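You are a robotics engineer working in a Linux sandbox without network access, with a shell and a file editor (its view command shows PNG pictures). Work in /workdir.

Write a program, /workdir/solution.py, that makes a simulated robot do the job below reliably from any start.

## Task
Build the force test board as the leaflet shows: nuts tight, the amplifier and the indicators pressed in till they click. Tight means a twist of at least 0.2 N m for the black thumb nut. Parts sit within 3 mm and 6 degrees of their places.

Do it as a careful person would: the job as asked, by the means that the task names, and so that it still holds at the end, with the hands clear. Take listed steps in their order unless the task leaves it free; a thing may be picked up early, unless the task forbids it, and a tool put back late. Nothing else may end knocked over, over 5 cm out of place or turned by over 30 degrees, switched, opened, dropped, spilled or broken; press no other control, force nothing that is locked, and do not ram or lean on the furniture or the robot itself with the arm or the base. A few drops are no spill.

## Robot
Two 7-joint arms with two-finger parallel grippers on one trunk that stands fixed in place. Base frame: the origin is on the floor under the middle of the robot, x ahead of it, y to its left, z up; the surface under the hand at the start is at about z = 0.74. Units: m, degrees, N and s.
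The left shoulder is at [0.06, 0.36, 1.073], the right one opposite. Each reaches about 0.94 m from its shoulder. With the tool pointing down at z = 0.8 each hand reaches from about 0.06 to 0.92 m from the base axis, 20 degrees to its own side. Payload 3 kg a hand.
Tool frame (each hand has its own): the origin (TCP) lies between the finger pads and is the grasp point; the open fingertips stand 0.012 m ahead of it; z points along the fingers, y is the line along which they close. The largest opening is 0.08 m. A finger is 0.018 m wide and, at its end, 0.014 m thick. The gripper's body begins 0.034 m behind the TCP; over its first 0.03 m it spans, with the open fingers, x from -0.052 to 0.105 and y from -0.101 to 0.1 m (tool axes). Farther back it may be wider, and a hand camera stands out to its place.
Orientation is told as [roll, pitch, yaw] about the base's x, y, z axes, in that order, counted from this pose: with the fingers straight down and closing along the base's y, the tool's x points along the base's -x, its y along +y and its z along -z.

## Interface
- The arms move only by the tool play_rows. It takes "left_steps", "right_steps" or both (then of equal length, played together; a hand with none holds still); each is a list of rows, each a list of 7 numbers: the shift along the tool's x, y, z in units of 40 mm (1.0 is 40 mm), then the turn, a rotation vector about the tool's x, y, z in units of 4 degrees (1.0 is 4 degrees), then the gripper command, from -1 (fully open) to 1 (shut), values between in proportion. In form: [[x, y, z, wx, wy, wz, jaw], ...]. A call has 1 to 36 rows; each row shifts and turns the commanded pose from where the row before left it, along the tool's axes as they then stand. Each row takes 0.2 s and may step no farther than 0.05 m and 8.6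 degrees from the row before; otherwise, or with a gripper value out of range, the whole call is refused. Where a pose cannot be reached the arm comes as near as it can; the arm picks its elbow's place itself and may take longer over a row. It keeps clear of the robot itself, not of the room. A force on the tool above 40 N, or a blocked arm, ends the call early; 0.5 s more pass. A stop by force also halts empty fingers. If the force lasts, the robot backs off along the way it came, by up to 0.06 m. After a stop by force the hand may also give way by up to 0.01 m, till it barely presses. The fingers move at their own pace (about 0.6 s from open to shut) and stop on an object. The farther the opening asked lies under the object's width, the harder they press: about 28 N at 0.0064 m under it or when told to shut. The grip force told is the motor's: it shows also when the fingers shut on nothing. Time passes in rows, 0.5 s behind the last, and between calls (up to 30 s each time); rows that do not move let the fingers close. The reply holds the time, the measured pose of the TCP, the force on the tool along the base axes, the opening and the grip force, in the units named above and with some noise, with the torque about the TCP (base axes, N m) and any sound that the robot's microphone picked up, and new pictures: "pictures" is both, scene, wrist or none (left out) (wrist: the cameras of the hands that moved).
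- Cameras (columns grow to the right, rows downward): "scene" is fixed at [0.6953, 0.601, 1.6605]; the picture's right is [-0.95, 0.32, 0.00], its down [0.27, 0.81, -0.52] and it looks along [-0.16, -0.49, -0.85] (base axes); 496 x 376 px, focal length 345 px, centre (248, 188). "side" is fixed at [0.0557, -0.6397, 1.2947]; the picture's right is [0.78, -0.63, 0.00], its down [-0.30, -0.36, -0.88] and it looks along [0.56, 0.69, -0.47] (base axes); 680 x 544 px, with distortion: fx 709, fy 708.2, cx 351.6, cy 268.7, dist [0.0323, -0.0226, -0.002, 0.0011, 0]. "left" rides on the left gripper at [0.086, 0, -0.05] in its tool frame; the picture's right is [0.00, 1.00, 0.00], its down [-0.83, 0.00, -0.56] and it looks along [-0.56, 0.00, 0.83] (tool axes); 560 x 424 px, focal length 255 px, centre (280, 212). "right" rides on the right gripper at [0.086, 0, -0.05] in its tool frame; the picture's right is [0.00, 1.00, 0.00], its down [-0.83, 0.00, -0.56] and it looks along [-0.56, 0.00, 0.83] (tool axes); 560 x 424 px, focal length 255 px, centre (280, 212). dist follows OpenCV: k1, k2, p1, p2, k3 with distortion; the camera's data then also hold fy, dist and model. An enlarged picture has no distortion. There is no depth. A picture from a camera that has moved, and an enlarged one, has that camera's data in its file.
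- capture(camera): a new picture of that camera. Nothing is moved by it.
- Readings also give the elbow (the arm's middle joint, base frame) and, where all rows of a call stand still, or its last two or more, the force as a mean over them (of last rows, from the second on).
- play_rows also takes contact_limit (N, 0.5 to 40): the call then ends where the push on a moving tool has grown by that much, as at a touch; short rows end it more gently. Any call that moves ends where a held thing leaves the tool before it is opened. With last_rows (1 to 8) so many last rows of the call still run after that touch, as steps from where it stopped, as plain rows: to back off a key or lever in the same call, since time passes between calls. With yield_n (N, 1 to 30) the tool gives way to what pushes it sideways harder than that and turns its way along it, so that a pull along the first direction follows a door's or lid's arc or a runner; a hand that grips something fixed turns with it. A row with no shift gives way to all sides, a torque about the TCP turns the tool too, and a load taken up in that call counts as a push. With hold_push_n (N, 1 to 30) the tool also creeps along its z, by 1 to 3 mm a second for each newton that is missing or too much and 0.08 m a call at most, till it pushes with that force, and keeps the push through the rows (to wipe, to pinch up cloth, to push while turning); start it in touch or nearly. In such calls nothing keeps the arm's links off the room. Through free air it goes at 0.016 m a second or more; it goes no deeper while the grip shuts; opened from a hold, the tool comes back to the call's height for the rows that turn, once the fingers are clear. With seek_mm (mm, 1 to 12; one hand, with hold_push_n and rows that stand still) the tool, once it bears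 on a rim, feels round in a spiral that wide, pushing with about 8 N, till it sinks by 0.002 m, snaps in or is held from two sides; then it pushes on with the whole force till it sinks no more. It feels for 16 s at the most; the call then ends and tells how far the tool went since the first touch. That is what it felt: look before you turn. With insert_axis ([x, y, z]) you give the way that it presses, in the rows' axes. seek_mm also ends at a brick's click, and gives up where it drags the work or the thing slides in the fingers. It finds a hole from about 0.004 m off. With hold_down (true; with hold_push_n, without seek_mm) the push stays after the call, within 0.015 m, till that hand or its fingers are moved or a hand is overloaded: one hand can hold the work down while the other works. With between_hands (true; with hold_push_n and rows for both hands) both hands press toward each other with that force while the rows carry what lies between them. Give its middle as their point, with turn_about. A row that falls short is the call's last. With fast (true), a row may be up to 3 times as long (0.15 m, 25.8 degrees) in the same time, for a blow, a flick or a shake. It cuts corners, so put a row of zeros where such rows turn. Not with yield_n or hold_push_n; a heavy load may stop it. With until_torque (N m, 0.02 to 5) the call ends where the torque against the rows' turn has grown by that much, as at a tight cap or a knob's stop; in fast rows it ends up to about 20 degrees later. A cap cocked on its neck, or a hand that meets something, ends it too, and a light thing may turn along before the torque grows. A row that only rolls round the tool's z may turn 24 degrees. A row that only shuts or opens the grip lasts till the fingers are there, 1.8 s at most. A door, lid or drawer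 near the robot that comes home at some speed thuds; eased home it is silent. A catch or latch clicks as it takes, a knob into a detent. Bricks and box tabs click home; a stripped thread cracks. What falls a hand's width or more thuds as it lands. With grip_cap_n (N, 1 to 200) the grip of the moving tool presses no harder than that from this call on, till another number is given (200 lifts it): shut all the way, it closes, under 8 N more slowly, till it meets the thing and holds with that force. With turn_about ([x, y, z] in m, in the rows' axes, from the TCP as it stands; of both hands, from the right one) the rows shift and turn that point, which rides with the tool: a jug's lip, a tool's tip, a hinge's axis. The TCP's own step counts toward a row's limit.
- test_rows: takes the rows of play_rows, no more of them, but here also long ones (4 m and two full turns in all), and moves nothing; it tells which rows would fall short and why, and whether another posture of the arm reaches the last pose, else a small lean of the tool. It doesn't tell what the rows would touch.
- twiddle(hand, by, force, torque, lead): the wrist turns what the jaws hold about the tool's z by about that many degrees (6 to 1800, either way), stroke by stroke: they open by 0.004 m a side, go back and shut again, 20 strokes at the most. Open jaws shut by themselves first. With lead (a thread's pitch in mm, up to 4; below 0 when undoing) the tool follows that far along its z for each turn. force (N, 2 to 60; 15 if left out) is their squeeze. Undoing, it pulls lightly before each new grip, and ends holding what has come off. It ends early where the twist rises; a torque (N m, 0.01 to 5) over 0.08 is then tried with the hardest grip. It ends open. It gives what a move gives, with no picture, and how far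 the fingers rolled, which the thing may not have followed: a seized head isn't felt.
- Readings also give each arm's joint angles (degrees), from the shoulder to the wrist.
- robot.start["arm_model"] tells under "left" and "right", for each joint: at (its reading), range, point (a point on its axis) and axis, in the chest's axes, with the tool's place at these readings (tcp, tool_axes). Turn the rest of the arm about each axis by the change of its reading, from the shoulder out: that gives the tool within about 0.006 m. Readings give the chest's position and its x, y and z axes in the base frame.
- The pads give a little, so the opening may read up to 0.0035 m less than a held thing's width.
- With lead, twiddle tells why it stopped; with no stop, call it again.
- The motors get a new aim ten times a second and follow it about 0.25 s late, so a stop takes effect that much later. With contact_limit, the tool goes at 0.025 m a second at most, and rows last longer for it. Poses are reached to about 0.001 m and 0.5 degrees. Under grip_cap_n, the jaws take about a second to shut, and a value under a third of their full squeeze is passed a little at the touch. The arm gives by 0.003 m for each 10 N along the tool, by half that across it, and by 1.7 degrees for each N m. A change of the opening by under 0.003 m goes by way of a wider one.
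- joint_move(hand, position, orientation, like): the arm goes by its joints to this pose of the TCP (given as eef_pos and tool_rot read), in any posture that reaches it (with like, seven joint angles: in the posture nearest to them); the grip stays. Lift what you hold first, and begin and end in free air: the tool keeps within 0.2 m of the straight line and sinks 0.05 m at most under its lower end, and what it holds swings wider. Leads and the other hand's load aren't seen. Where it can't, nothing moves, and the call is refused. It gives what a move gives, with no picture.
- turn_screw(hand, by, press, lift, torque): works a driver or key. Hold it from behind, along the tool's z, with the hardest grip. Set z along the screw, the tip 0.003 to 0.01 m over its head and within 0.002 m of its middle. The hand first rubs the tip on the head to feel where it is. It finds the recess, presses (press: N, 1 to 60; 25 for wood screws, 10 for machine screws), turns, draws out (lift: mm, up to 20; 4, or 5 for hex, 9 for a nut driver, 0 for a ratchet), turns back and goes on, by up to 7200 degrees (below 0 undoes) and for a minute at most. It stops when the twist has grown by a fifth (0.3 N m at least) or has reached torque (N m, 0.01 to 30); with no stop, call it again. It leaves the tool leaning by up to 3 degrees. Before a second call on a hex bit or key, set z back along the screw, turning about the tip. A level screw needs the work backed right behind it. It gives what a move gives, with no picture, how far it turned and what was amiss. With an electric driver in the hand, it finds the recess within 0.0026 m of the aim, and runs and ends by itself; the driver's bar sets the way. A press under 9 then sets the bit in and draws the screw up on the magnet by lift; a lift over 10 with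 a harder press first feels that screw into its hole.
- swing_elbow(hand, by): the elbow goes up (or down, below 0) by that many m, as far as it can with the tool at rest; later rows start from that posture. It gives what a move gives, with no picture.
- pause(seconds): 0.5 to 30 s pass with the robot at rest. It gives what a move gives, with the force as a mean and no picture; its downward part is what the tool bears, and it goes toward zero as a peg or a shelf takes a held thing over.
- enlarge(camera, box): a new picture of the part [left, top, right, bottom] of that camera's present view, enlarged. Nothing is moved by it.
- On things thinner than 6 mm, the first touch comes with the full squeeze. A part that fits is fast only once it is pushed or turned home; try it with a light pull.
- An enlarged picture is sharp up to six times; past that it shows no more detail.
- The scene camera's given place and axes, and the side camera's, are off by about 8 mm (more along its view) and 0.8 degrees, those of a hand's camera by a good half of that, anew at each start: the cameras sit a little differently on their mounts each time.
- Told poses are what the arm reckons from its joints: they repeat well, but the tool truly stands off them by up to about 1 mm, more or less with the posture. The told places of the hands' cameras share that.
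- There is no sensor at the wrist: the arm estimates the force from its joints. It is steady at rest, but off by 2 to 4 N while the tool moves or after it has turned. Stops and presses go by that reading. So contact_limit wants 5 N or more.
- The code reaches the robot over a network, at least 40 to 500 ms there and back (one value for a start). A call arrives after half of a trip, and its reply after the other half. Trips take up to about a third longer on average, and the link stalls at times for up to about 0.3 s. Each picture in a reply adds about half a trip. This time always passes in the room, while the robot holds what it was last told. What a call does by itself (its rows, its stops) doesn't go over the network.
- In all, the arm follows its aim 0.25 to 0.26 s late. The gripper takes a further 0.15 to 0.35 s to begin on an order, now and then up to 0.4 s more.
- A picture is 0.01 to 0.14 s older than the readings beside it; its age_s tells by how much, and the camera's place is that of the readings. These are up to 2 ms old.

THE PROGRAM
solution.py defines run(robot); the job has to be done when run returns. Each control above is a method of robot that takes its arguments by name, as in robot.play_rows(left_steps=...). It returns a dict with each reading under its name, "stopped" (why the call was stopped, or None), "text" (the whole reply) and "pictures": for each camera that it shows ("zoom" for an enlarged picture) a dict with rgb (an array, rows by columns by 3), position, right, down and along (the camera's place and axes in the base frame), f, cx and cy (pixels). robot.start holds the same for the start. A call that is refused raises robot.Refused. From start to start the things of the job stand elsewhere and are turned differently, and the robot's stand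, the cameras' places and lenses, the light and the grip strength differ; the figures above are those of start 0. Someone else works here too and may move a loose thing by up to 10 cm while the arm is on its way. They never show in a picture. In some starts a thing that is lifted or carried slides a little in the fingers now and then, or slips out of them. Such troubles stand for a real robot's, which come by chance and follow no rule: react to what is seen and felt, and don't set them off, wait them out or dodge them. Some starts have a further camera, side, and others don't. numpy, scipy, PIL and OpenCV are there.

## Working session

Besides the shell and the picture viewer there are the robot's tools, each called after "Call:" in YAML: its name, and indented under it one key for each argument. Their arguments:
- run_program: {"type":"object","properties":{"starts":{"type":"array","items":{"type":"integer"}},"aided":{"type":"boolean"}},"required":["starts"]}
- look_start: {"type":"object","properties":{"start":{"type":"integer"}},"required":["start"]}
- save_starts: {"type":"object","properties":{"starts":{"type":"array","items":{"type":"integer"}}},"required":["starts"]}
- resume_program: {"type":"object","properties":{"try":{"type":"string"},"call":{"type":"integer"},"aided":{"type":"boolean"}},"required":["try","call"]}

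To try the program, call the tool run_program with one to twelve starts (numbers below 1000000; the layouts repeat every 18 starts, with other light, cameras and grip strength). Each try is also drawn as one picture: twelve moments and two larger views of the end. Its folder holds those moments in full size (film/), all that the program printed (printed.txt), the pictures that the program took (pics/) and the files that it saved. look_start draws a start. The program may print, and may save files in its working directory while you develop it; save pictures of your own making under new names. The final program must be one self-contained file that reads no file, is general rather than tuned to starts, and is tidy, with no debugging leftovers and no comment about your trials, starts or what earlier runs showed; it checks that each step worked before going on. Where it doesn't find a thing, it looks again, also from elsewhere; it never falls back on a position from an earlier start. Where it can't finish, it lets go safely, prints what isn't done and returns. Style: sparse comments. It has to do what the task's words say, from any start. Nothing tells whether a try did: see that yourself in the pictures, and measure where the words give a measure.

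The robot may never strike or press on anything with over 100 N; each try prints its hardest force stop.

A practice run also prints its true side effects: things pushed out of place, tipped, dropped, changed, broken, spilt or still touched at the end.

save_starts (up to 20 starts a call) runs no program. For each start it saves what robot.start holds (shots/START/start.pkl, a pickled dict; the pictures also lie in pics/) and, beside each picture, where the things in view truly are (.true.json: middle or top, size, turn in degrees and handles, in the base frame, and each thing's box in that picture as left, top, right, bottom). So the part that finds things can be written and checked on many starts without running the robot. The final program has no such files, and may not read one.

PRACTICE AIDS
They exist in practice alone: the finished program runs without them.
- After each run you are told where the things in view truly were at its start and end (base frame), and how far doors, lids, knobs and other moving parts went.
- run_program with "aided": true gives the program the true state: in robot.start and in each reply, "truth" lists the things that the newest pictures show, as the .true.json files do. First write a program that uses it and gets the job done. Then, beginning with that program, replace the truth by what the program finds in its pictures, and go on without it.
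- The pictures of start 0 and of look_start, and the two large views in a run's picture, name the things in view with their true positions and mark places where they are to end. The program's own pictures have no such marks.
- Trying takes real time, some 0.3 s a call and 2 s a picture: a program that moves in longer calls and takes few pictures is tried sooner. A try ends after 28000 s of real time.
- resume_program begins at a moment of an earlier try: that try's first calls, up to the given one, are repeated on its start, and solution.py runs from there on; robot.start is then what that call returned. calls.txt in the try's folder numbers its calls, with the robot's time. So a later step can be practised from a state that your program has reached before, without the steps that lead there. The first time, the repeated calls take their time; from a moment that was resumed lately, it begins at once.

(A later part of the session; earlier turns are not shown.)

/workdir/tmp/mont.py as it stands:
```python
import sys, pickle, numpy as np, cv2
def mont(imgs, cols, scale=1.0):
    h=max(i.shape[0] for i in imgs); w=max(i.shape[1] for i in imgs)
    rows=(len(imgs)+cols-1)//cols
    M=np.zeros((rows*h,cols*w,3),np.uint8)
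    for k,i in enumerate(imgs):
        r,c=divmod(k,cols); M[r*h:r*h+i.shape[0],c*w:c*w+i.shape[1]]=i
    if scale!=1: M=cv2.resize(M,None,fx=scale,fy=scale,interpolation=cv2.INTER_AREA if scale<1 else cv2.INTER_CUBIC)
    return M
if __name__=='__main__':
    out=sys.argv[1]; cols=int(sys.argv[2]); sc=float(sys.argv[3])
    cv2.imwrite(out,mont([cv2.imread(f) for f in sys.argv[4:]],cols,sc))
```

```bash
cd /workdir && ls -la . src dev && wc -l src/*.py dev/*.py
```

```text
.:
total 72
drwxr-xr-x  9 agent agent  4096 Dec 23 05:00 .
drwxr-xr-x 22 root  root   4096 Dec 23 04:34 ..
drwxr-xr-x  2 agent agent  4096 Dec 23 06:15 dev
drwxr-xr-x  2 agent agent  4096 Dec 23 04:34 pics
drwxr-xr-x 24 agent agent  4096 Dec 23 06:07 runs
drwxr-xr-x 24 agent agent  4096 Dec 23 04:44 shots
-rw-r--r--  1 agent agent 29225 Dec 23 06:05 solution.py
drwxr-xr-x  2 agent agent  4096 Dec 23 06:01 src
drwxr-xr-x  3 agent agent  4096 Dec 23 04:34 start0
drwxr-xr-x  2 agent agent  4096 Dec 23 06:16 tmp

dev:
total 72
drwxr-xr-x 2 agent agent 4096 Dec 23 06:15 .
drwxr-xr-x 9 agent agent 4096 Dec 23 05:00 ..
-rw-r--r-- 1 agent agent 1859 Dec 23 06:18 data.py
-rw-r--r-- 1 agent agent 1144 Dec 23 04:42 ex1.py
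-rw-r--r-- 1 agent agent 1684 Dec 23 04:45 ex2.py
-rw-r--r-- 1 agent agent 2632 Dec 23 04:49 ex3.py
-rw-r--r-- 1 agent agent 2303 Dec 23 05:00 ex4.py
-rw-r--r-- 1 agent agent 4368 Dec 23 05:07 ex5.py
-rw-r--r-- 1 agent agent 4855 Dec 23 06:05 ex6.py
-rw-r--r-- 1 agent agent 2308 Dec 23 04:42 exlib.py
-rw-r--r-- 1 agent agent  483 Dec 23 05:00 log.py
-rw-r--r-- 1 agent agent  838 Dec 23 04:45 pic.py
-rw-r--r-- 1 agent agent 1137 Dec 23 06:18 t_cal.py
-rw-r--r-- 1 agent agent 2437 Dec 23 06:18 t_dim.py
-rw-r--r-- 1 agent agent 1553 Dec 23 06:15 t_fing.py
-rw-r--r-- 1 agent agent 1992 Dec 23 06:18 t_part.py

src:
total 40
drwxr-xr-x 2 agent agent  4096 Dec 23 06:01 .
drwxr-xr-x 9 agent agent  4096 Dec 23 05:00 ..
-rw-r--r-- 1 agent agent 10680 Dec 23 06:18 a_core.py
-rw-r--r-- 1 agent agent  5258 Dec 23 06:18 b_shapes.py
-rw-r--r-- 1 agent agent  9247 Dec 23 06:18 c_fit.py
  288 src/a_core.py
  103 src/b_shapes.py
  166 src/c_fit.py
   34 dev/data.py
   24 dev/ex1.py
   32 dev/ex2.py
   53 dev/ex3.py
   37 dev/ex4.py
   77 dev/ex5.py
   63 dev/ex6.py
   45 dev/exlib.py
    8 dev/log.py
   18 dev/pic.py
   18 dev/t_cal.py
   42 dev/t_dim.py
   29 dev/t_fing.py
   34 dev/t_part.py
 1071 total
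```

```bash
cd /workdir && cat src/a_core.py src/b_shapes.py
```

```text
"""Builds the force test board: finds the parts with the hand cameras and fits them in the leaflet's order."""
import itertools
from collections import namedtuple
from functools import cached_property

import cv2
import numpy as np
from scipy import ndimage, sparse
from scipy.optimize import least_squares
from scipy.spatial.transform import Rotation

MM = 0.001
EX, EY, UP = np.eye(3)
TOOL_DOWN = np.diag([-1.0, 1.0, -1.0])
FINGERTIP = 12 * MM
PICTURE_SIZE = np.array([560.0, 424.0])


class Trouble(Exception):
    """A step did not work out."""


# ---------------------------------------------------------------- geometry

def vec(*values):
    return np.array(values, float)


def norm(v):
    return float(np.linalg.norm(v))


def unit(v):
    return v / np.maximum(np.linalg.norm(v, axis=-1, keepdims=True), 1e-12)


def rotation(rotvec):
    return cv2.Rodrigues(np.asarray(rotvec, float))[0]


def turn(axis, degrees):
    return rotation(np.asarray(axis) * np.radians(degrees))


def angle(a, b):
    return float(np.degrees(np.arccos(np.clip(unit(a) @ unit(b), -1, 1))))


def swing(a, b):
    """The shortest rotation vector that takes direction a to direction b."""
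    axis = np.cross(a, b)
    if norm(axis) < 1e-9:
        axis = np.cross(a, EX if abs(a[0]) < 0.9 else EY)
    return unit(axis) * np.radians(angle(a, b))


def heading(v):
    return float(np.degrees(np.arctan2(v[1], v[0])))


def wrap(degrees, about=0.0):
    return (degrees - about + 180) % 360 - 180 + about


class Pose(namedtuple("Pose", "p R")):
    def __matmul__(self, other):
        return Pose(self.p + self.R @ other.p, self.R @ other.R)

    def inverse(self):
        return Pose(-self.R.T @ self.p, self.R.T)

    def map(self, points):
        return self.p + np.asarray(points) @ self.R.T

    def shifted(self, by):
        return Pose(self.p + by, self.R)

    def at_height(self, z):
        return Pose(vec(self.p[0], self.p[1], z), self.R)

    def back(self, distance):
        return Pose(self.p - distance * self.R[:, 2], self.R)

    @property
    def axis(self):
        return self.R[:, 2]


def tool_axes(yaw=0.0, pitch=0.0):
    return turn(UP, yaw) @ turn(EY, pitch) @ TOOL_DOWN


def lean_and_yaw(R):
    lean = swing(-UP, R[:, 2])
    return lean, heading(-(rotation(-lean) @ R)[:, 0])


# ---------------------------------------------------------------- pictures

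CAMERA = Pose(vec(0.086, 0, -0.05), turn(EY, -34.19) @ turn(UP, 90))


def seat(mount):
    return CAMERA @ Pose(mount[:3], rotation(mount[3:]))


class View:
    """A hand camera's picture, taken with the tool at tcp; mount corrects the camera's seat on the hand."""

    def __init__(self, picture, tcp, mount):
        self.rgb = np.ascontiguousarray(picture["rgb"], dtype=np.uint8)
        self.f = float(picture["f"])
        self.centre = vec(picture["cx"], picture["cy"]) - 0.5
        u, _, vt = np.linalg.svd(np.array([picture[k] for k in ("right", "down", "along")], float).T)
        self.tool = Pose(np.array(tcp, float), u @ vt @ CAMERA.R.T)
        self.remount(mount)

    def remount(self, mount):
        self.eye = self.tool @ seat(mount)

    @cached_property
    def edges(self):
        return Edges(self.rgb)

    def project(self, points):
        local = (np.asarray(points) - self.eye.p) @ self.eye.R
        return self.centre + self.f * local[..., :2] / np.maximum(local[..., 2:], 1e-3)

    def rays(self, pixels):
        flat = (np.asarray(pixels, float) - self.centre) / self.f
        return unit(np.concatenate([flat, np.ones_like(flat[..., :1])], -1) @ self.eye.R.T)

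    def on_level(self, pixels, z):
        rays = self.rays(pixels)
        return self.eye.p + rays * (z - self.eye.p[2]) / np.minimum(rays[..., 2:], -1e-3)

    def scale(self, point):
        """Pixels to the metre at that point."""
        return self.f / max(float((point - self.eye.p) @ self.eye.axis), 1e-3)

    def inside(self, pixels, margin=0.0):
        size = np.array(self.rgb.shape[1::-1]) - 1
        return np.all((pixels >= margin) & (pixels <= size - margin), axis=-1)


def sample(image, pixels):
    pixels = np.asarray(pixels, np.float32)
    shape = pixels.shape[:-1]
    grid = pixels.reshape(-1, shape[-1], 2)
    values = cv2.remap(image, grid[..., 0], grid[..., 1], cv2.INTER_LINEAR, borderMode=cv2.BORDER_REPLICATE)
    return values.reshape(shape + image.shape[2:])


# ---------------------------------------------------------------- arms

Posture = namedtuple("Posture", "stretch wrist elbow roll bend spin")


class Arm:
    UPPER, FORE, FORE_SKEW, WRIST_OFFSET, HAND = 0.3266, 0.3928, np.radians(12.1), 0.088, 0.207

    def __init__(self, robot, side):
        self.robot, self.side = robot, side
        self.sign = 1 if side == "left" else -1
        chest = Pose(np.array(robot.start["chest position"], float), np.array(robot.start["chest axes"], float).T)
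        self.shoulder = chest.map(robot.start["arm_model"][side]["point"][0])
        self.mount = np.zeros(6)
        self.focal = robot.start["pictures"][side]["f"]
        self.jaw = -1.0
        self.read(robot.start)
        self.aim = self.pose

    def read(self, reply):
        self.reply = reply
        turned = Rotation.from_euler("xyz", reply[self.side + "_tool_rot"], degrees=True).as_matrix()
        self.pose = Pose(np.array(reply[self.side + "_eef_pos"], float), turned @ TOOL_DOWN)
        self.force = np.array(reply[self.side + "_ft_force"], float)
        self.width = float(reply[self.side + "_width"])
        return reply

    def azimuth(self, point):
        return heading(point - self.shoulder)

    def posture(self, pose):
        """Where the wrist and the elbow go for that tool pose, with the elbow up."""
        z = pose.axis
        fore = unit((pose.p - self.shoulder) * vec(1, 1, 0)) - 0.3 * UP
        for _ in range(4):
            out = unit(fore - (fore @ z) * z)
            wrist = pose.p - self.HAND * z - self.WRIST_OFFSET * out
            reach = wrist - self.shoulder
            d = min(norm(reach), self.UPPER + self.FORE - 1e-4)
            along = unit(reach)
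            above = unit(UP - along[2] * along)
            dip = np.arccos(np.clip((d * d + self.FORE ** 2 - self.UPPER ** 2) / (2 * d * self.FORE), -1, 1))
            fore = along * np.cos(dip + self.FORE_SKEW) - above * np.sin(dip + self.FORE_SKEW)
        elbow = wrist - self.FORE * (along * np.cos(dip) - above * np.sin(dip))
        spin = np.degrees(np.arctan2(out @ pose.R[:, 1], -out @ pose.R[:, 0]))
        return Posture(norm(reach) / (self.UPPER + self.FORE), wrist, elbow,
                       angle(np.cross(fore, z), np.cross(above, along)), angle(fore, z),
                       wrap(-self.sign * spin, -45))

    def reaches(self, pose, stretch=0.98):
        q = self.posture(pose)
        return 0.36 < q.stretch < stretch and q.roll < 100 and 14 < q.bend < 150 and -197 < q.spin < 107

    def between(self, a, b, step=0.048, turn_step=8.3):
        """Poses from a to b, turning the way that the last joint allows."""
        (lean_a, yaw_a), (lean_b, yaw_b) = lean_and_yaw(a.R), lean_and_yaw(b.R)
        expected = (self.azimuth(b.p) - self.azimuth(a.p)
                    + self.sign * (self.posture(b).spin - self.posture(a).spin))
        twist = wrap(yaw_b - yaw_a, expected)
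        sweep = np.hypot(twist, np.degrees(norm(lean_b - lean_a)))
        count = int(max(1, np.ceil(norm(b.p - a.p) / step), np.ceil(sweep / turn_step)))
        while True:
            poses = [Pose(a.p + t * (b.p - a.p), rotation(lean_a + t * (lean_b - lean_a)) @ tool_axes(yaw_a + t * twist))
                     for t in np.linspace(0, 1, count + 1)]
            if all(np.trace(u.R.T @ v.R) > 1 + 2 * np.cos(np.radians(8.5)) for u, v in zip(poses, poses[1:])):
                return poses[1:]
            count += 1

    def rows(self, poses):
        rows, last = [], self.aim
        for pose in poses:
            change = last.inverse() @ pose
            spin = Rotation.from_matrix(change.R).as_rotvec(degrees=True)
            rows.append([float(v) for v in (*change.p / 0.04, *spin / 4, self.jaw)])
            last = pose
        return rows

    def play(self, poses, **options):
        """Plays poses as rows; False if the arm was stopped on the way."""
        for first in range(0, len(poses), 36):
            chunk = poses[first:first + 36]
            self.read(self.robot.play_rows(**{self.side + "_steps": self.rows(chunk)}, **options))
            self.arrived(chunk[-1])
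            if self.reply["stopped"]:
                return False
        return True

    def arrived(self, goal):
        """Keeps track of the commanded pose, which the arm follows only to within its dead band."""
        slip = self.pose.p - goal.p
        twist = Rotation.from_matrix(self.pose.R @ goal.R.T).as_rotvec()
        if self.reply["stopped"] or norm(slip) > 2 * MM or norm(twist) > np.radians(1.2):
            self.aim = self.pose
        else:
            self.aim = Pose(goal.p + 0.2 * slip, rotation(0.2 * twist) @ goal.R)

    def move(self, *goals, step=0.048, **options):
        poses, last = [], self.aim
        for goal in goals:
            poses += self.between(last, goal, step)
            last = goal
        return self.play(poses + [last] * 2, **options)

    def hold(self, rows=1, **options):
        return self.play([self.aim] * rows, **options)

    def set_opening(self, width):
        self.jaw = float(np.clip(1 - width / 0.04, -1, 1))

    def grip(self, width):
        self.set_opening(width)
        self.hold()

    def heard(self, sound):
        return sound in self.reply["text"].lower()

    def look(self):
        reply = self.robot.capture(camera=self.side)
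        return View(reply["pictures"][self.side], reply[self.side + "_eef_pos"], self.mount)

    def zoom(self, points, margin):
        """An enlarged picture that holds these points with that margin (m) round them."""
        eye = self.pose @ seat(self.mount)
        local = eye.inverse().map(np.reshape(points, (-1, 3)))
        depth = np.maximum(local[:, 2:], 0.02)
        pixels = PICTURE_SIZE / 2 + self.focal * local[:, :2] / depth
        pad = self.focal * margin * np.hypot(1, local[:, :2] / depth) / depth
        low, high = (pixels - pad).min(0), (pixels + pad).max(0)
        size = PICTURE_SIZE * np.clip(((high - low) / PICTURE_SIZE).max(), 1 / 6, 1)
        corner = np.clip((low + high - size) / 2, 0, PICTURE_SIZE - size)
        box = [float(v) for v in (*corner, *(corner + size))]
        reply = self.robot.enlarge(camera=self.side, box=box)
        return View(reply["pictures"]["zoom"], reply[self.side + "_eef_pos"], self.mount)




# ---------------------------------------------------------------- shapes (given in mm)

def spokes(count, shift=0.0):
    a = (np.arange(count) + shift) * 2 * np.pi / count
    return np.stack([np.cos(a), np.sin(a), 0 * a], 1)


def rim(radius, z, face, at=(0, 0), hole=False, count=None):
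    """A round edge of a flat face that looks up (1) or down (-1); with face 0, a line round a barrel."""
    out = spokes(count or int(12 + radius))
    flat = 0 * out + face * UP if face else out
    return out * radius + vec(*at, z), np.cross(UP, out), flat, flat if hole else out


def barrel(radius, heights, at=(0, 0), count=20):
    points = np.concatenate([spokes(count) * radius + vec(*at, z) for z in heights])
    before, after = (np.tile(spokes(count, shift), (len(heights), 1)) for shift in (-0.5, 0.5))
    return points, 0 * points, before, after


def dome(radius, z, height, count=20):
    def ball(lift, shift):
        return np.concatenate([spokes(count, shift) * np.cos(a) + UP * np.sin(a)
                               for a in np.radians(np.arange(5) * 18 + 9 + lift)])
    size = vec(radius, radius, height)
    points = np.tile(ball(0, 0) * size + z * UP, (2, 1))
    return (points, 0 * points, unit(np.concatenate([ball(0, -0.5), ball(-9, 0)]) / size),
            unit(np.concatenate([ball(0, 0.5), ball(9, 0)]) / size))


def block(half, z=0.0, spacing=5.0, top_only=False):
    rows = []
    for k, a, b in itertools.product(range(3), (-1, 1), (-1, 1)):
        along, u, v = np.roll(np.eye(3), -k, 0)
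        if top_only and (a * u + b * v)[2] <= 0:
            continue
        count = max(1, int(2 * half[k] / spacing))
        for t in (np.arange(count) + 0.5) * 2 / count - 1:
            rows.append(((t * along + a * u + b * v) * half + z * UP, along, a * u, b * v))
    return tuple(np.array(column) for column in zip(*rows))


def strokes(*lines, count=6):
    """Straight edges that the hand's own camera always sees."""
    a, b = np.repeat(np.array(lines, float), count, 0).transpose(1, 0, 2)
    t = np.resize((np.arange(count) + 0.5) / count, len(a))[:, None]
    face = np.tile(unit(CAMERA.p), (len(a), 1))
    return a + t * (b - a), unit(b - a), face, face


def washer(radius, half, bore):
    return (rim(radius, half, 1), rim(radius, -half, -1), barrel(radius, (-half / 2, half / 2)),
            rim(bore, half, 1, hole=True), rim(bore, -half, -1, hole=True))


class Shape:
    """Short pieces of a thing's edges, each between two faces; plates hide what lies behind them."""

    def __init__(self, *groups, plates=()):
        points, self.along, self.before, self.after = (np.concatenate(column) for column in zip(*groups))
        self.points = points * MM
        self.smooth = ~self.along.any(1)
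        self.bulge = unit(self.before + self.after) * self.smooth[:, None]
        self.plates = [(z * MM, vec(x, y) * MM, power) for z, x, y, power in plates]

    def visible(self, eyes):
        a, b = (eyes @ n.T > (n * self.points).sum(1) for n in (self.before, self.after))
        which, piece = np.nonzero(np.where(self.smooth, a != b, a | b))
        for z, half, power in self.plates:
            point = self.points[piece]
            sight = eyes[which] - point
            t = (z - point[:, 2]) / (sight[:, 2] + 1e-12)
            hit = (point[:, :2] + t[:, None] * sight[:, :2]) / half
            free = (t < 1e-4) | ((hit ** power).sum(1) > 1)
            which, piece = which[free], piece[free]
        return which, piece


STUDS = [(0, -95), (0, 95)]
LAMP_HOLES = [(-12, 0), (-12, 54), (12, 27), (12, -27), (-12, -54)]
PINS = [(0, -15), (0, 15)]

OPEN_PADS_SHAPE = Shape(*(strokes([(9, 41 * s, 9.9), (9, 51 * s, 9.9)], [(-8.4, 41 * s, -5.2), (-8.4, 47 * s, -5.2)],
                                  [(9, 42 * s, -5.2), (9, 48 * s, -5.2)], [(9, 49.3 * s, -4), (9, 49.3 * s, 9)],
                                  [(-7.5, 48 * s, -5.2), (8, 48 * s, -5.2)]) for s in (-1, 1)))
PANEL_SHAPE = Shape(block((27.4, 119.9, 4), spacing=10),
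                    *(rim(4.6, 4, 1, at, hole=True) for at in STUDS),
                    *(rim(4.05, 4, 1, at, hole=True) for at in LAMP_HOLES))
BASE_SHAPE = Shape(block((39.6, 124.7, 1), -1, spacing=10, top_only=True),
                   block((12, 26, 4), 4, spacing=4, top_only=True),
                   *(rim(3.6, 8, 1, at, hole=True, count=10) for at in PINS),
                   *(barrel(3.8, range(8, 60, 6), at) for at in STUDS))
DAMPER_SHAPE = Shape(*washer(19, 4.5, 4.5))
CELL_SHAPE = Shape(*washer(17, 7.5, 4.5), rim(17, 3.9, 0), rim(17, -3.9, 0))
SPACER_SHAPE = Shape(*washer(12, 4, 4.6))
NUT_SHAPE = Shape(rim(13.8, 6.4, 1), rim(13.8, -2.5, -1), barrel(13.8, (-0.5, 4.5)), rim(4.4, 6.6, 1, hole=True),
                  rim(8.8, -6.6, -1), barrel(8.8, [-5]), rim(4.4, -6.6, -1, hole=True), plates=[(-2.5, 13.8, 13.8, 2)])
LAMP_SHAPE = Shape(dome(6.9, 5.5, 5.5), barrel(6.9, (-2.5, -0.5, 1.5, 3.5, 5)), rim(6.9, -3.6, -1),
                   barrel(3.7, (-9, -7, -5)), rim(2.8, -11, -1, count=10), plates=[(-3.6, 6.9, 6.9, 2)])
AMPLIFIER_SHAPE = Shape(block((14.5, 25.5, 9), 3.2, spacing=4), *(barrel(3, (-11, -9, -7), at) for at in PINS),
                        *(rim(3, -12.5, -1, at, count=8) for at in PINS), plates=[(-5.8, 14.5, 25.5, 20)])
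```

```bash
cd /workdir && cat src/c_fit.py dev/data.py dev/log.py
```

```text
# ---------------------------------------------------------------- fitting shapes to the edges in pictures

class Edges:
    """The sharp edges of a picture, looked up by place and direction."""
    BINS = 8

    def __init__(self, rgb):
        r, g, b = cv2.split(np.log(rgb.astype(np.float32) + 30))
        xx = xy = yy = 0
        for channel, blur in (((r + g + b) / 3, 1.0), (0.8 * (r - g), 1.4), (0.6 * (b - (r + g) / 2), 1.4)):
            channel = cv2.GaussianBlur(channel, (0, 0), blur)
            gx, gy = (cv2.Scharr(channel, cv2.CV_32F, *d, scale=1 / 32) for d in ((1, 0), (0, 1)))
            xx, xy, yy = xx + gx * gx, xy + gx * gy, yy + gy * gy
        size = np.sqrt((xx + yy) / 2 + np.hypot((xx - yy) / 2, xy))
        way = 0.5 * np.arctan2(2 * xy, xx - yy)
        floor = max(2.6 * float(np.median(size)), 0.006)
        gx, gy = (np.int16(np.minimum(size / floor, 300) * 100 * f(way)) for f in (np.cos, np.sin))
        found = cv2.Canny(gx, gy, 100, 180, L2gradient=True)
        _, labels, stats, _ = cv2.connectedComponentsWithStats(found)
        rows, columns = np.nonzero((found > 0) & (stats[:, cv2.CC_STAT_AREA] >= 8)[labels])
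        way, peak = way[rows, columns], size[rows, columns]
        self.pixels = np.zeros((len(rows) + 1, 2))
        self.strength = np.append(np.minimum(1, peak / (2.5 * floor)), 0)
        if len(rows):
            pixels, across = np.stack([columns, rows], 1), np.stack([np.cos(way), np.sin(way)], 1)
            low, high = (ndimage.map_coordinates(size, (pixels + s * across).T[::-1], order=1) for s in (-1, 1))
            offset = np.clip(0.5 * (high - low) / np.maximum(2 * peak - low - high, 1e-6), -0.7, 0.7)
            self.pixels[:-1] = pixels + offset[:, None] * across
        self.nearest = np.full((self.BINS, *size.shape), -1, np.int32)
        for k in range(self.BINS):
            chosen = np.flatnonzero(np.cos(2 * (way - k * np.pi / self.BINS)) > 0.7)
            if len(chosen):
                blank = np.ones(size.shape, np.uint8)
                blank[rows[chosen], columns[chosen]] = 0
                _, label = cv2.distanceTransformWithLabels(blank, cv2.DIST_L2, 5, labelType=cv2.DIST_LABEL_PIXEL)
                self.nearest[k] = chosen[label - 1]

    def match(self, pixels, across):
        k = np.rint(np.arctan2(across[:, 1], across[:, 0]) * self.BINS / np.pi).astype(int) % self.BINS
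        index = self.nearest[k, np.rint(pixels[:, 1]).astype(int), np.rint(pixels[:, 0]).astype(int)]
        return self.pixels[index], self.strength[index]


Matches = namedtuple("Matches", "which piece lever normal seen miss gap weight strength")


def matches(shape, view, p, R):
    """For each visible piece of the shape at each of the poses, the nearest like edge in the picture."""
    which, piece = shape.visible(np.einsum("nji,nj->ni", R, view.eye.p - p))
    to_eye = (view.eye.R.T @ R)[which]
    lever = np.einsum("nij,nj->ni", to_eye, shape.points[piece])
    point = lever + ((p - view.eye.p) @ view.eye.R)[which]
    pixels = view.centre + view.f * point[:, :2] / np.maximum(point[:, 2:], 1e-3)
    keep = view.inside(pixels, 2)
    which, piece, to_eye, lever, point, pixels = (a[keep] for a in (which, piece, to_eye, lever, point, pixels))
    smooth, sight = shape.smooth[piece], unit(point)
    way = np.einsum("nij,nj->ni", to_eye, (shape.along + shape.bulge)[piece])
    normal = np.where(smooth[:, None], way - sight * (way * sight).sum(1, keepdims=True), np.cross(sight, way))
    weight = np.linalg.norm(normal, axis=1)
    normal = unit(normal)
    seen, strength = view.edges.match(pixels, normal)
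    gap = (seen - pixels) * point[:, 2:] / view.f
    return Matches(which, piece, lever, normal, seen, (gap * normal[:, :2]).sum(1),
                   np.maximum(np.hypot(*gap.T) - 0.7 * point[:, 2] / view.f, 0), weight, strength)


def stiffness(shift, spin, frame=np.eye(3)):
    """How firmly a fit keeps to its first pose, from the leeway (mm, degrees) along the frame's axes."""
    leeway = np.concatenate([np.broadcast_to(shift, 3) * MM, np.radians(np.broadcast_to(spin, 3))])
    axes = np.kron(np.eye(2), frame)
    return axes @ np.diag(leeway ** -2.0) @ axes.T


Fit = namedtuple("Fit", "pose score")


def fit(shape, views, poses, firm, reach=5.0, fine=0.35):
    """Pulls each first pose onto the edges that lie within reach (mm); gives the best fits first."""
    p, R = np.array([q.p for q in poses]), np.array([q.R for q in poses])
    first_p, first_R = p, R
    widths = np.concatenate([np.geomspace(reach, fine, 9), [fine] * 4]) * MM
    for step, width in enumerate(widths):
        count = len(p)
        normal, pull = np.zeros((count, 6, 6)), np.zeros((count, 6))
        support, total = np.zeros(count), np.full(count, 1e-9)
        for view in views:
            m = matches(shape, view, p, R)
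            weight = m.weight * m.strength / (1 + (m.gap / width) ** 2) ** 2
            rows = np.hstack([m.normal @ view.eye.R.T, np.cross(m.lever, m.normal) @ view.eye.R.T])
            gather = sparse.csr_matrix((weight, (m.which, np.arange(len(weight)))), (count, len(weight)))
            normal += (gather @ (rows[:, :, None] * rows[:, None]).reshape(-1, 36)).reshape(-1, 6, 6)
            pull += gather @ (rows * m.miss[:, None])
            support += np.bincount(m.which, weight, count)
            total += np.bincount(m.which, m.weight, count)
        strayed = np.hstack([p - first_p, Rotation.from_matrix(R @ first_R.transpose(0, 2, 1)).as_rotvec()])
        score = support / total
        if step == len(widths) - 1:
            return [Fit(Pose(p[k], R[k]), float(score[k])) for k in np.argsort(-score)]
        noise = (2 * width) ** 2
        change = np.linalg.solve(normal / noise + firm + stiffness(width / MM * 2, 20),
                                 (pull / noise - strayed @ firm)[..., None])[..., 0]
        p, R = p + change[:, :3], Rotation.from_rotvec(change[:, 3:]).as_matrix() @ R
        if step >= 2:
            keep = np.argsort(-score)[:max(12, int(0.55 * count))]
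            p, R, first_p, first_R = p[keep], R[keep], first_p[keep], first_R[keep]


# ---------------------------------------------------------------- finding the panel, truing a camera

def find_panel(view, top):
    """The panel, known by its pattern of seven holes, if it lies flat with its top near that height."""
    grey = cv2.GaussianBlur(np.log(view.rgb.mean(2, dtype=np.float32) + 20), (0, 0), 0.8)
    disc = cv2.getStructuringElement(cv2.MORPH_ELLIPSE, (19, 19))
    dark = cv2.morphologyEx(grey, cv2.MORPH_BLACKHAT, disc)
    _, _, stats, centres = cv2.connectedComponentsWithStats(np.uint8(dark > 0.35))
    spots = view.on_level(centres[1:], top)
    sizes = np.sqrt(stats[1:, cv2.CC_STAT_AREA]) / [view.scale(spot) for spot in spots]
    spots = spots[(sizes > 3 * MM) & (sizes < 12 * MM)]
    pattern = np.array([(*at, 0) for at in STUDS + LAMP_HOLES]) * MM
    span = norm(pattern[1] - pattern[0])
    best = None
    for a, b in itertools.permutations(spots, 2):
        if abs(norm(b - a) / span - 1) < 0.06:
            pose = Pose((a + b) / 2, turn(UP, heading(b - a) - 90))
            misses = np.linalg.norm(pose.map(pattern * norm(b - a) / span)[:, None] - spots, axis=2).min(1)
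            if misses.max() < 3.5 * MM and (best is None or misses.sum() < best[0]):
                best = misses.sum(), pose.shifted(-4 * MM * UP)


def edge_pairs(shape, view, pose, spread):
    """The shape's points and the edge pixels that they fall on, if the view shows it near that pose."""
    tries = [pose.shifted(spread * MM * way) for way in (*spokes(6), UP, -UP, 0 * UP)]
    best = fit(shape, [view], tries, stiffness(3 * spread, spread / 3), reach=spread, fine=0.5)[0]
    m = matches(shape, view, best.pose.p[None], best.pose.R[None])
    good = (m.gap < 0.8 * MM) & (m.strength > 0)
    if best.score < 0.5 or good.sum() < 40:
        return []
    return [(view, shape.points[m.piece[good]], m.seen[good], unit(m.normal[good, :2]))]


def calibrate(views, panel, own_view):
    """The camera's true seat on the hand and the panel's pose, from views of the panel and of the open fingers."""
    def panel_at(x):
        return Pose(panel.p + x[6:9], rotation(x[9] * UP) @ panel.R)

    def misses(x):
        rows = [0.1 * x[:6] / vec(*[5 * MM] * 3, *[0.01] * 3)]
        for view, points, seen, across in pairs:
            view.remount(x[:6])
            pose, trust = (view.tool, 4.0) if view is own_view else (panel_at(x), 1.0)
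            rows.append(trust * ((view.project(pose.map(points)) - seen) * across).sum(1) / view.scale(pose.p) / MM)
        return np.concatenate(rows)

    pairs = [pair for view in views for pair in edge_pairs(PANEL_SHAPE, view, panel, 6)]
    if len(pairs) < 3:
        raise Trouble("the panel shows in too few views")
    x = least_squares(misses, np.zeros(10), loss="soft_l1", f_scale=0.5, x_scale=MM).x
    own_view.remount(x[:6])
    pairs += edge_pairs(OPEN_PADS_SHAPE, own_view, own_view.tool, 2)
    x = least_squares(misses, x, loss="soft_l1", f_scale=0.5, x_scale=MM).x
    if np.percentile(np.abs(misses(x)), 85) > 1.8:
        raise Trouble("the views of the panel don't agree")
    return x[:6], panel_at(x)
import sys,glob,json,pickle,os; sys.path.insert(0,'/workdir/src'); sys.path.insert(0,'/workdir/tmp')
import numpy as np, cv2
from mont import mont
def loadpic(path):
    path=path.replace('.png','')
    j=json.load(open(path+'.json')); j['rgb']=cv2.imread(path+'.png')[:,:,::-1].copy(); return j
def loadrun(r):
    D=pickle.load(open(r+'/D.pkl','rb')); fs=[f for f in sorted(glob.glob(r+'/pics/*.png')) if '/000_' not in f]
    assert len(fs)==len(D),(len(fs),len(D))
    for d,f in zip(D,fs): d['pic']=loadpic(f); d['file']=f; d.setdefault('side','')
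    return D
def lib():
    import types
    m=types.ModuleType('S'); src=''.join(open(f).read() for f in sorted(glob.glob('/workdir/src/[a-z]_*.py')))
    open('/workdir/tmp/S.py','w').write(src); import importlib; return importlib.import_module('S')
def true(s): return json.load(open(f'/workdir/shots/{s%18}/pics/000_scene.true.json'))['things']
def trueB(s): return np.array([o for o in true(s) if o['name']=='force board base'][0]['centre'])
def draw(S,view,shape,pose,im=None,edges=False):
    if im is None:
        im=view.rgb[:,:,::-1].copy()
        if edges:
            im=np.uint8(255*(im/255.)**0.6)
            for (x,y),s in zip(view.edges.pixels,view.edges.strength): im[int(round(y))%im.shape[0],int(round(x))%im.shape[1]]=(255*s,255*s,0)
    m=S.matches(shape,view,pose.p[None],pose.R[None]); px=view.project(pose.map(shape.points[m.piece]))
    for p,g in zip(px,m.gap): cv2.circle(im,tuple(np.int32(p*16)),30,(0,255,0) if g<0.0005 else (0,0,255),-1,cv2.LINE_AA,4)
    return im

def mounts(r):
    out={}
    for side,l in zip(('left','right'),[l for l in open(r+'/log.txt') if l.startswith('CAL')]): out[side]=np.array(json.loads(l[4:l.index(']')+1]))
    return out
R10=sorted(glob.glob('/workdir/runs/010_start*'))

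def mk(S,d,m=np.zeros(6)): return S.View(d['pic'],d['pose'][0],m)
import builtins, pickle, time
_F=open('log.txt','w')
def dbg(*a):
    builtins.print(*[np.round(x,4).tolist() if isinstance(x,np.ndarray) else (round(float(x),4) if isinstance(x,(float,np.floating)) else x) for x in a],file=_F,flush=True)
def truth(rep,name=None):
    return [o for o in rep['truth'] if name in (None,o['name'])]
def extra(rep):
    return [l for l in rep['text'].split('\n') if not l.startswith(('left_','right_','chest','time','left j','right j','stops so far'))]
```

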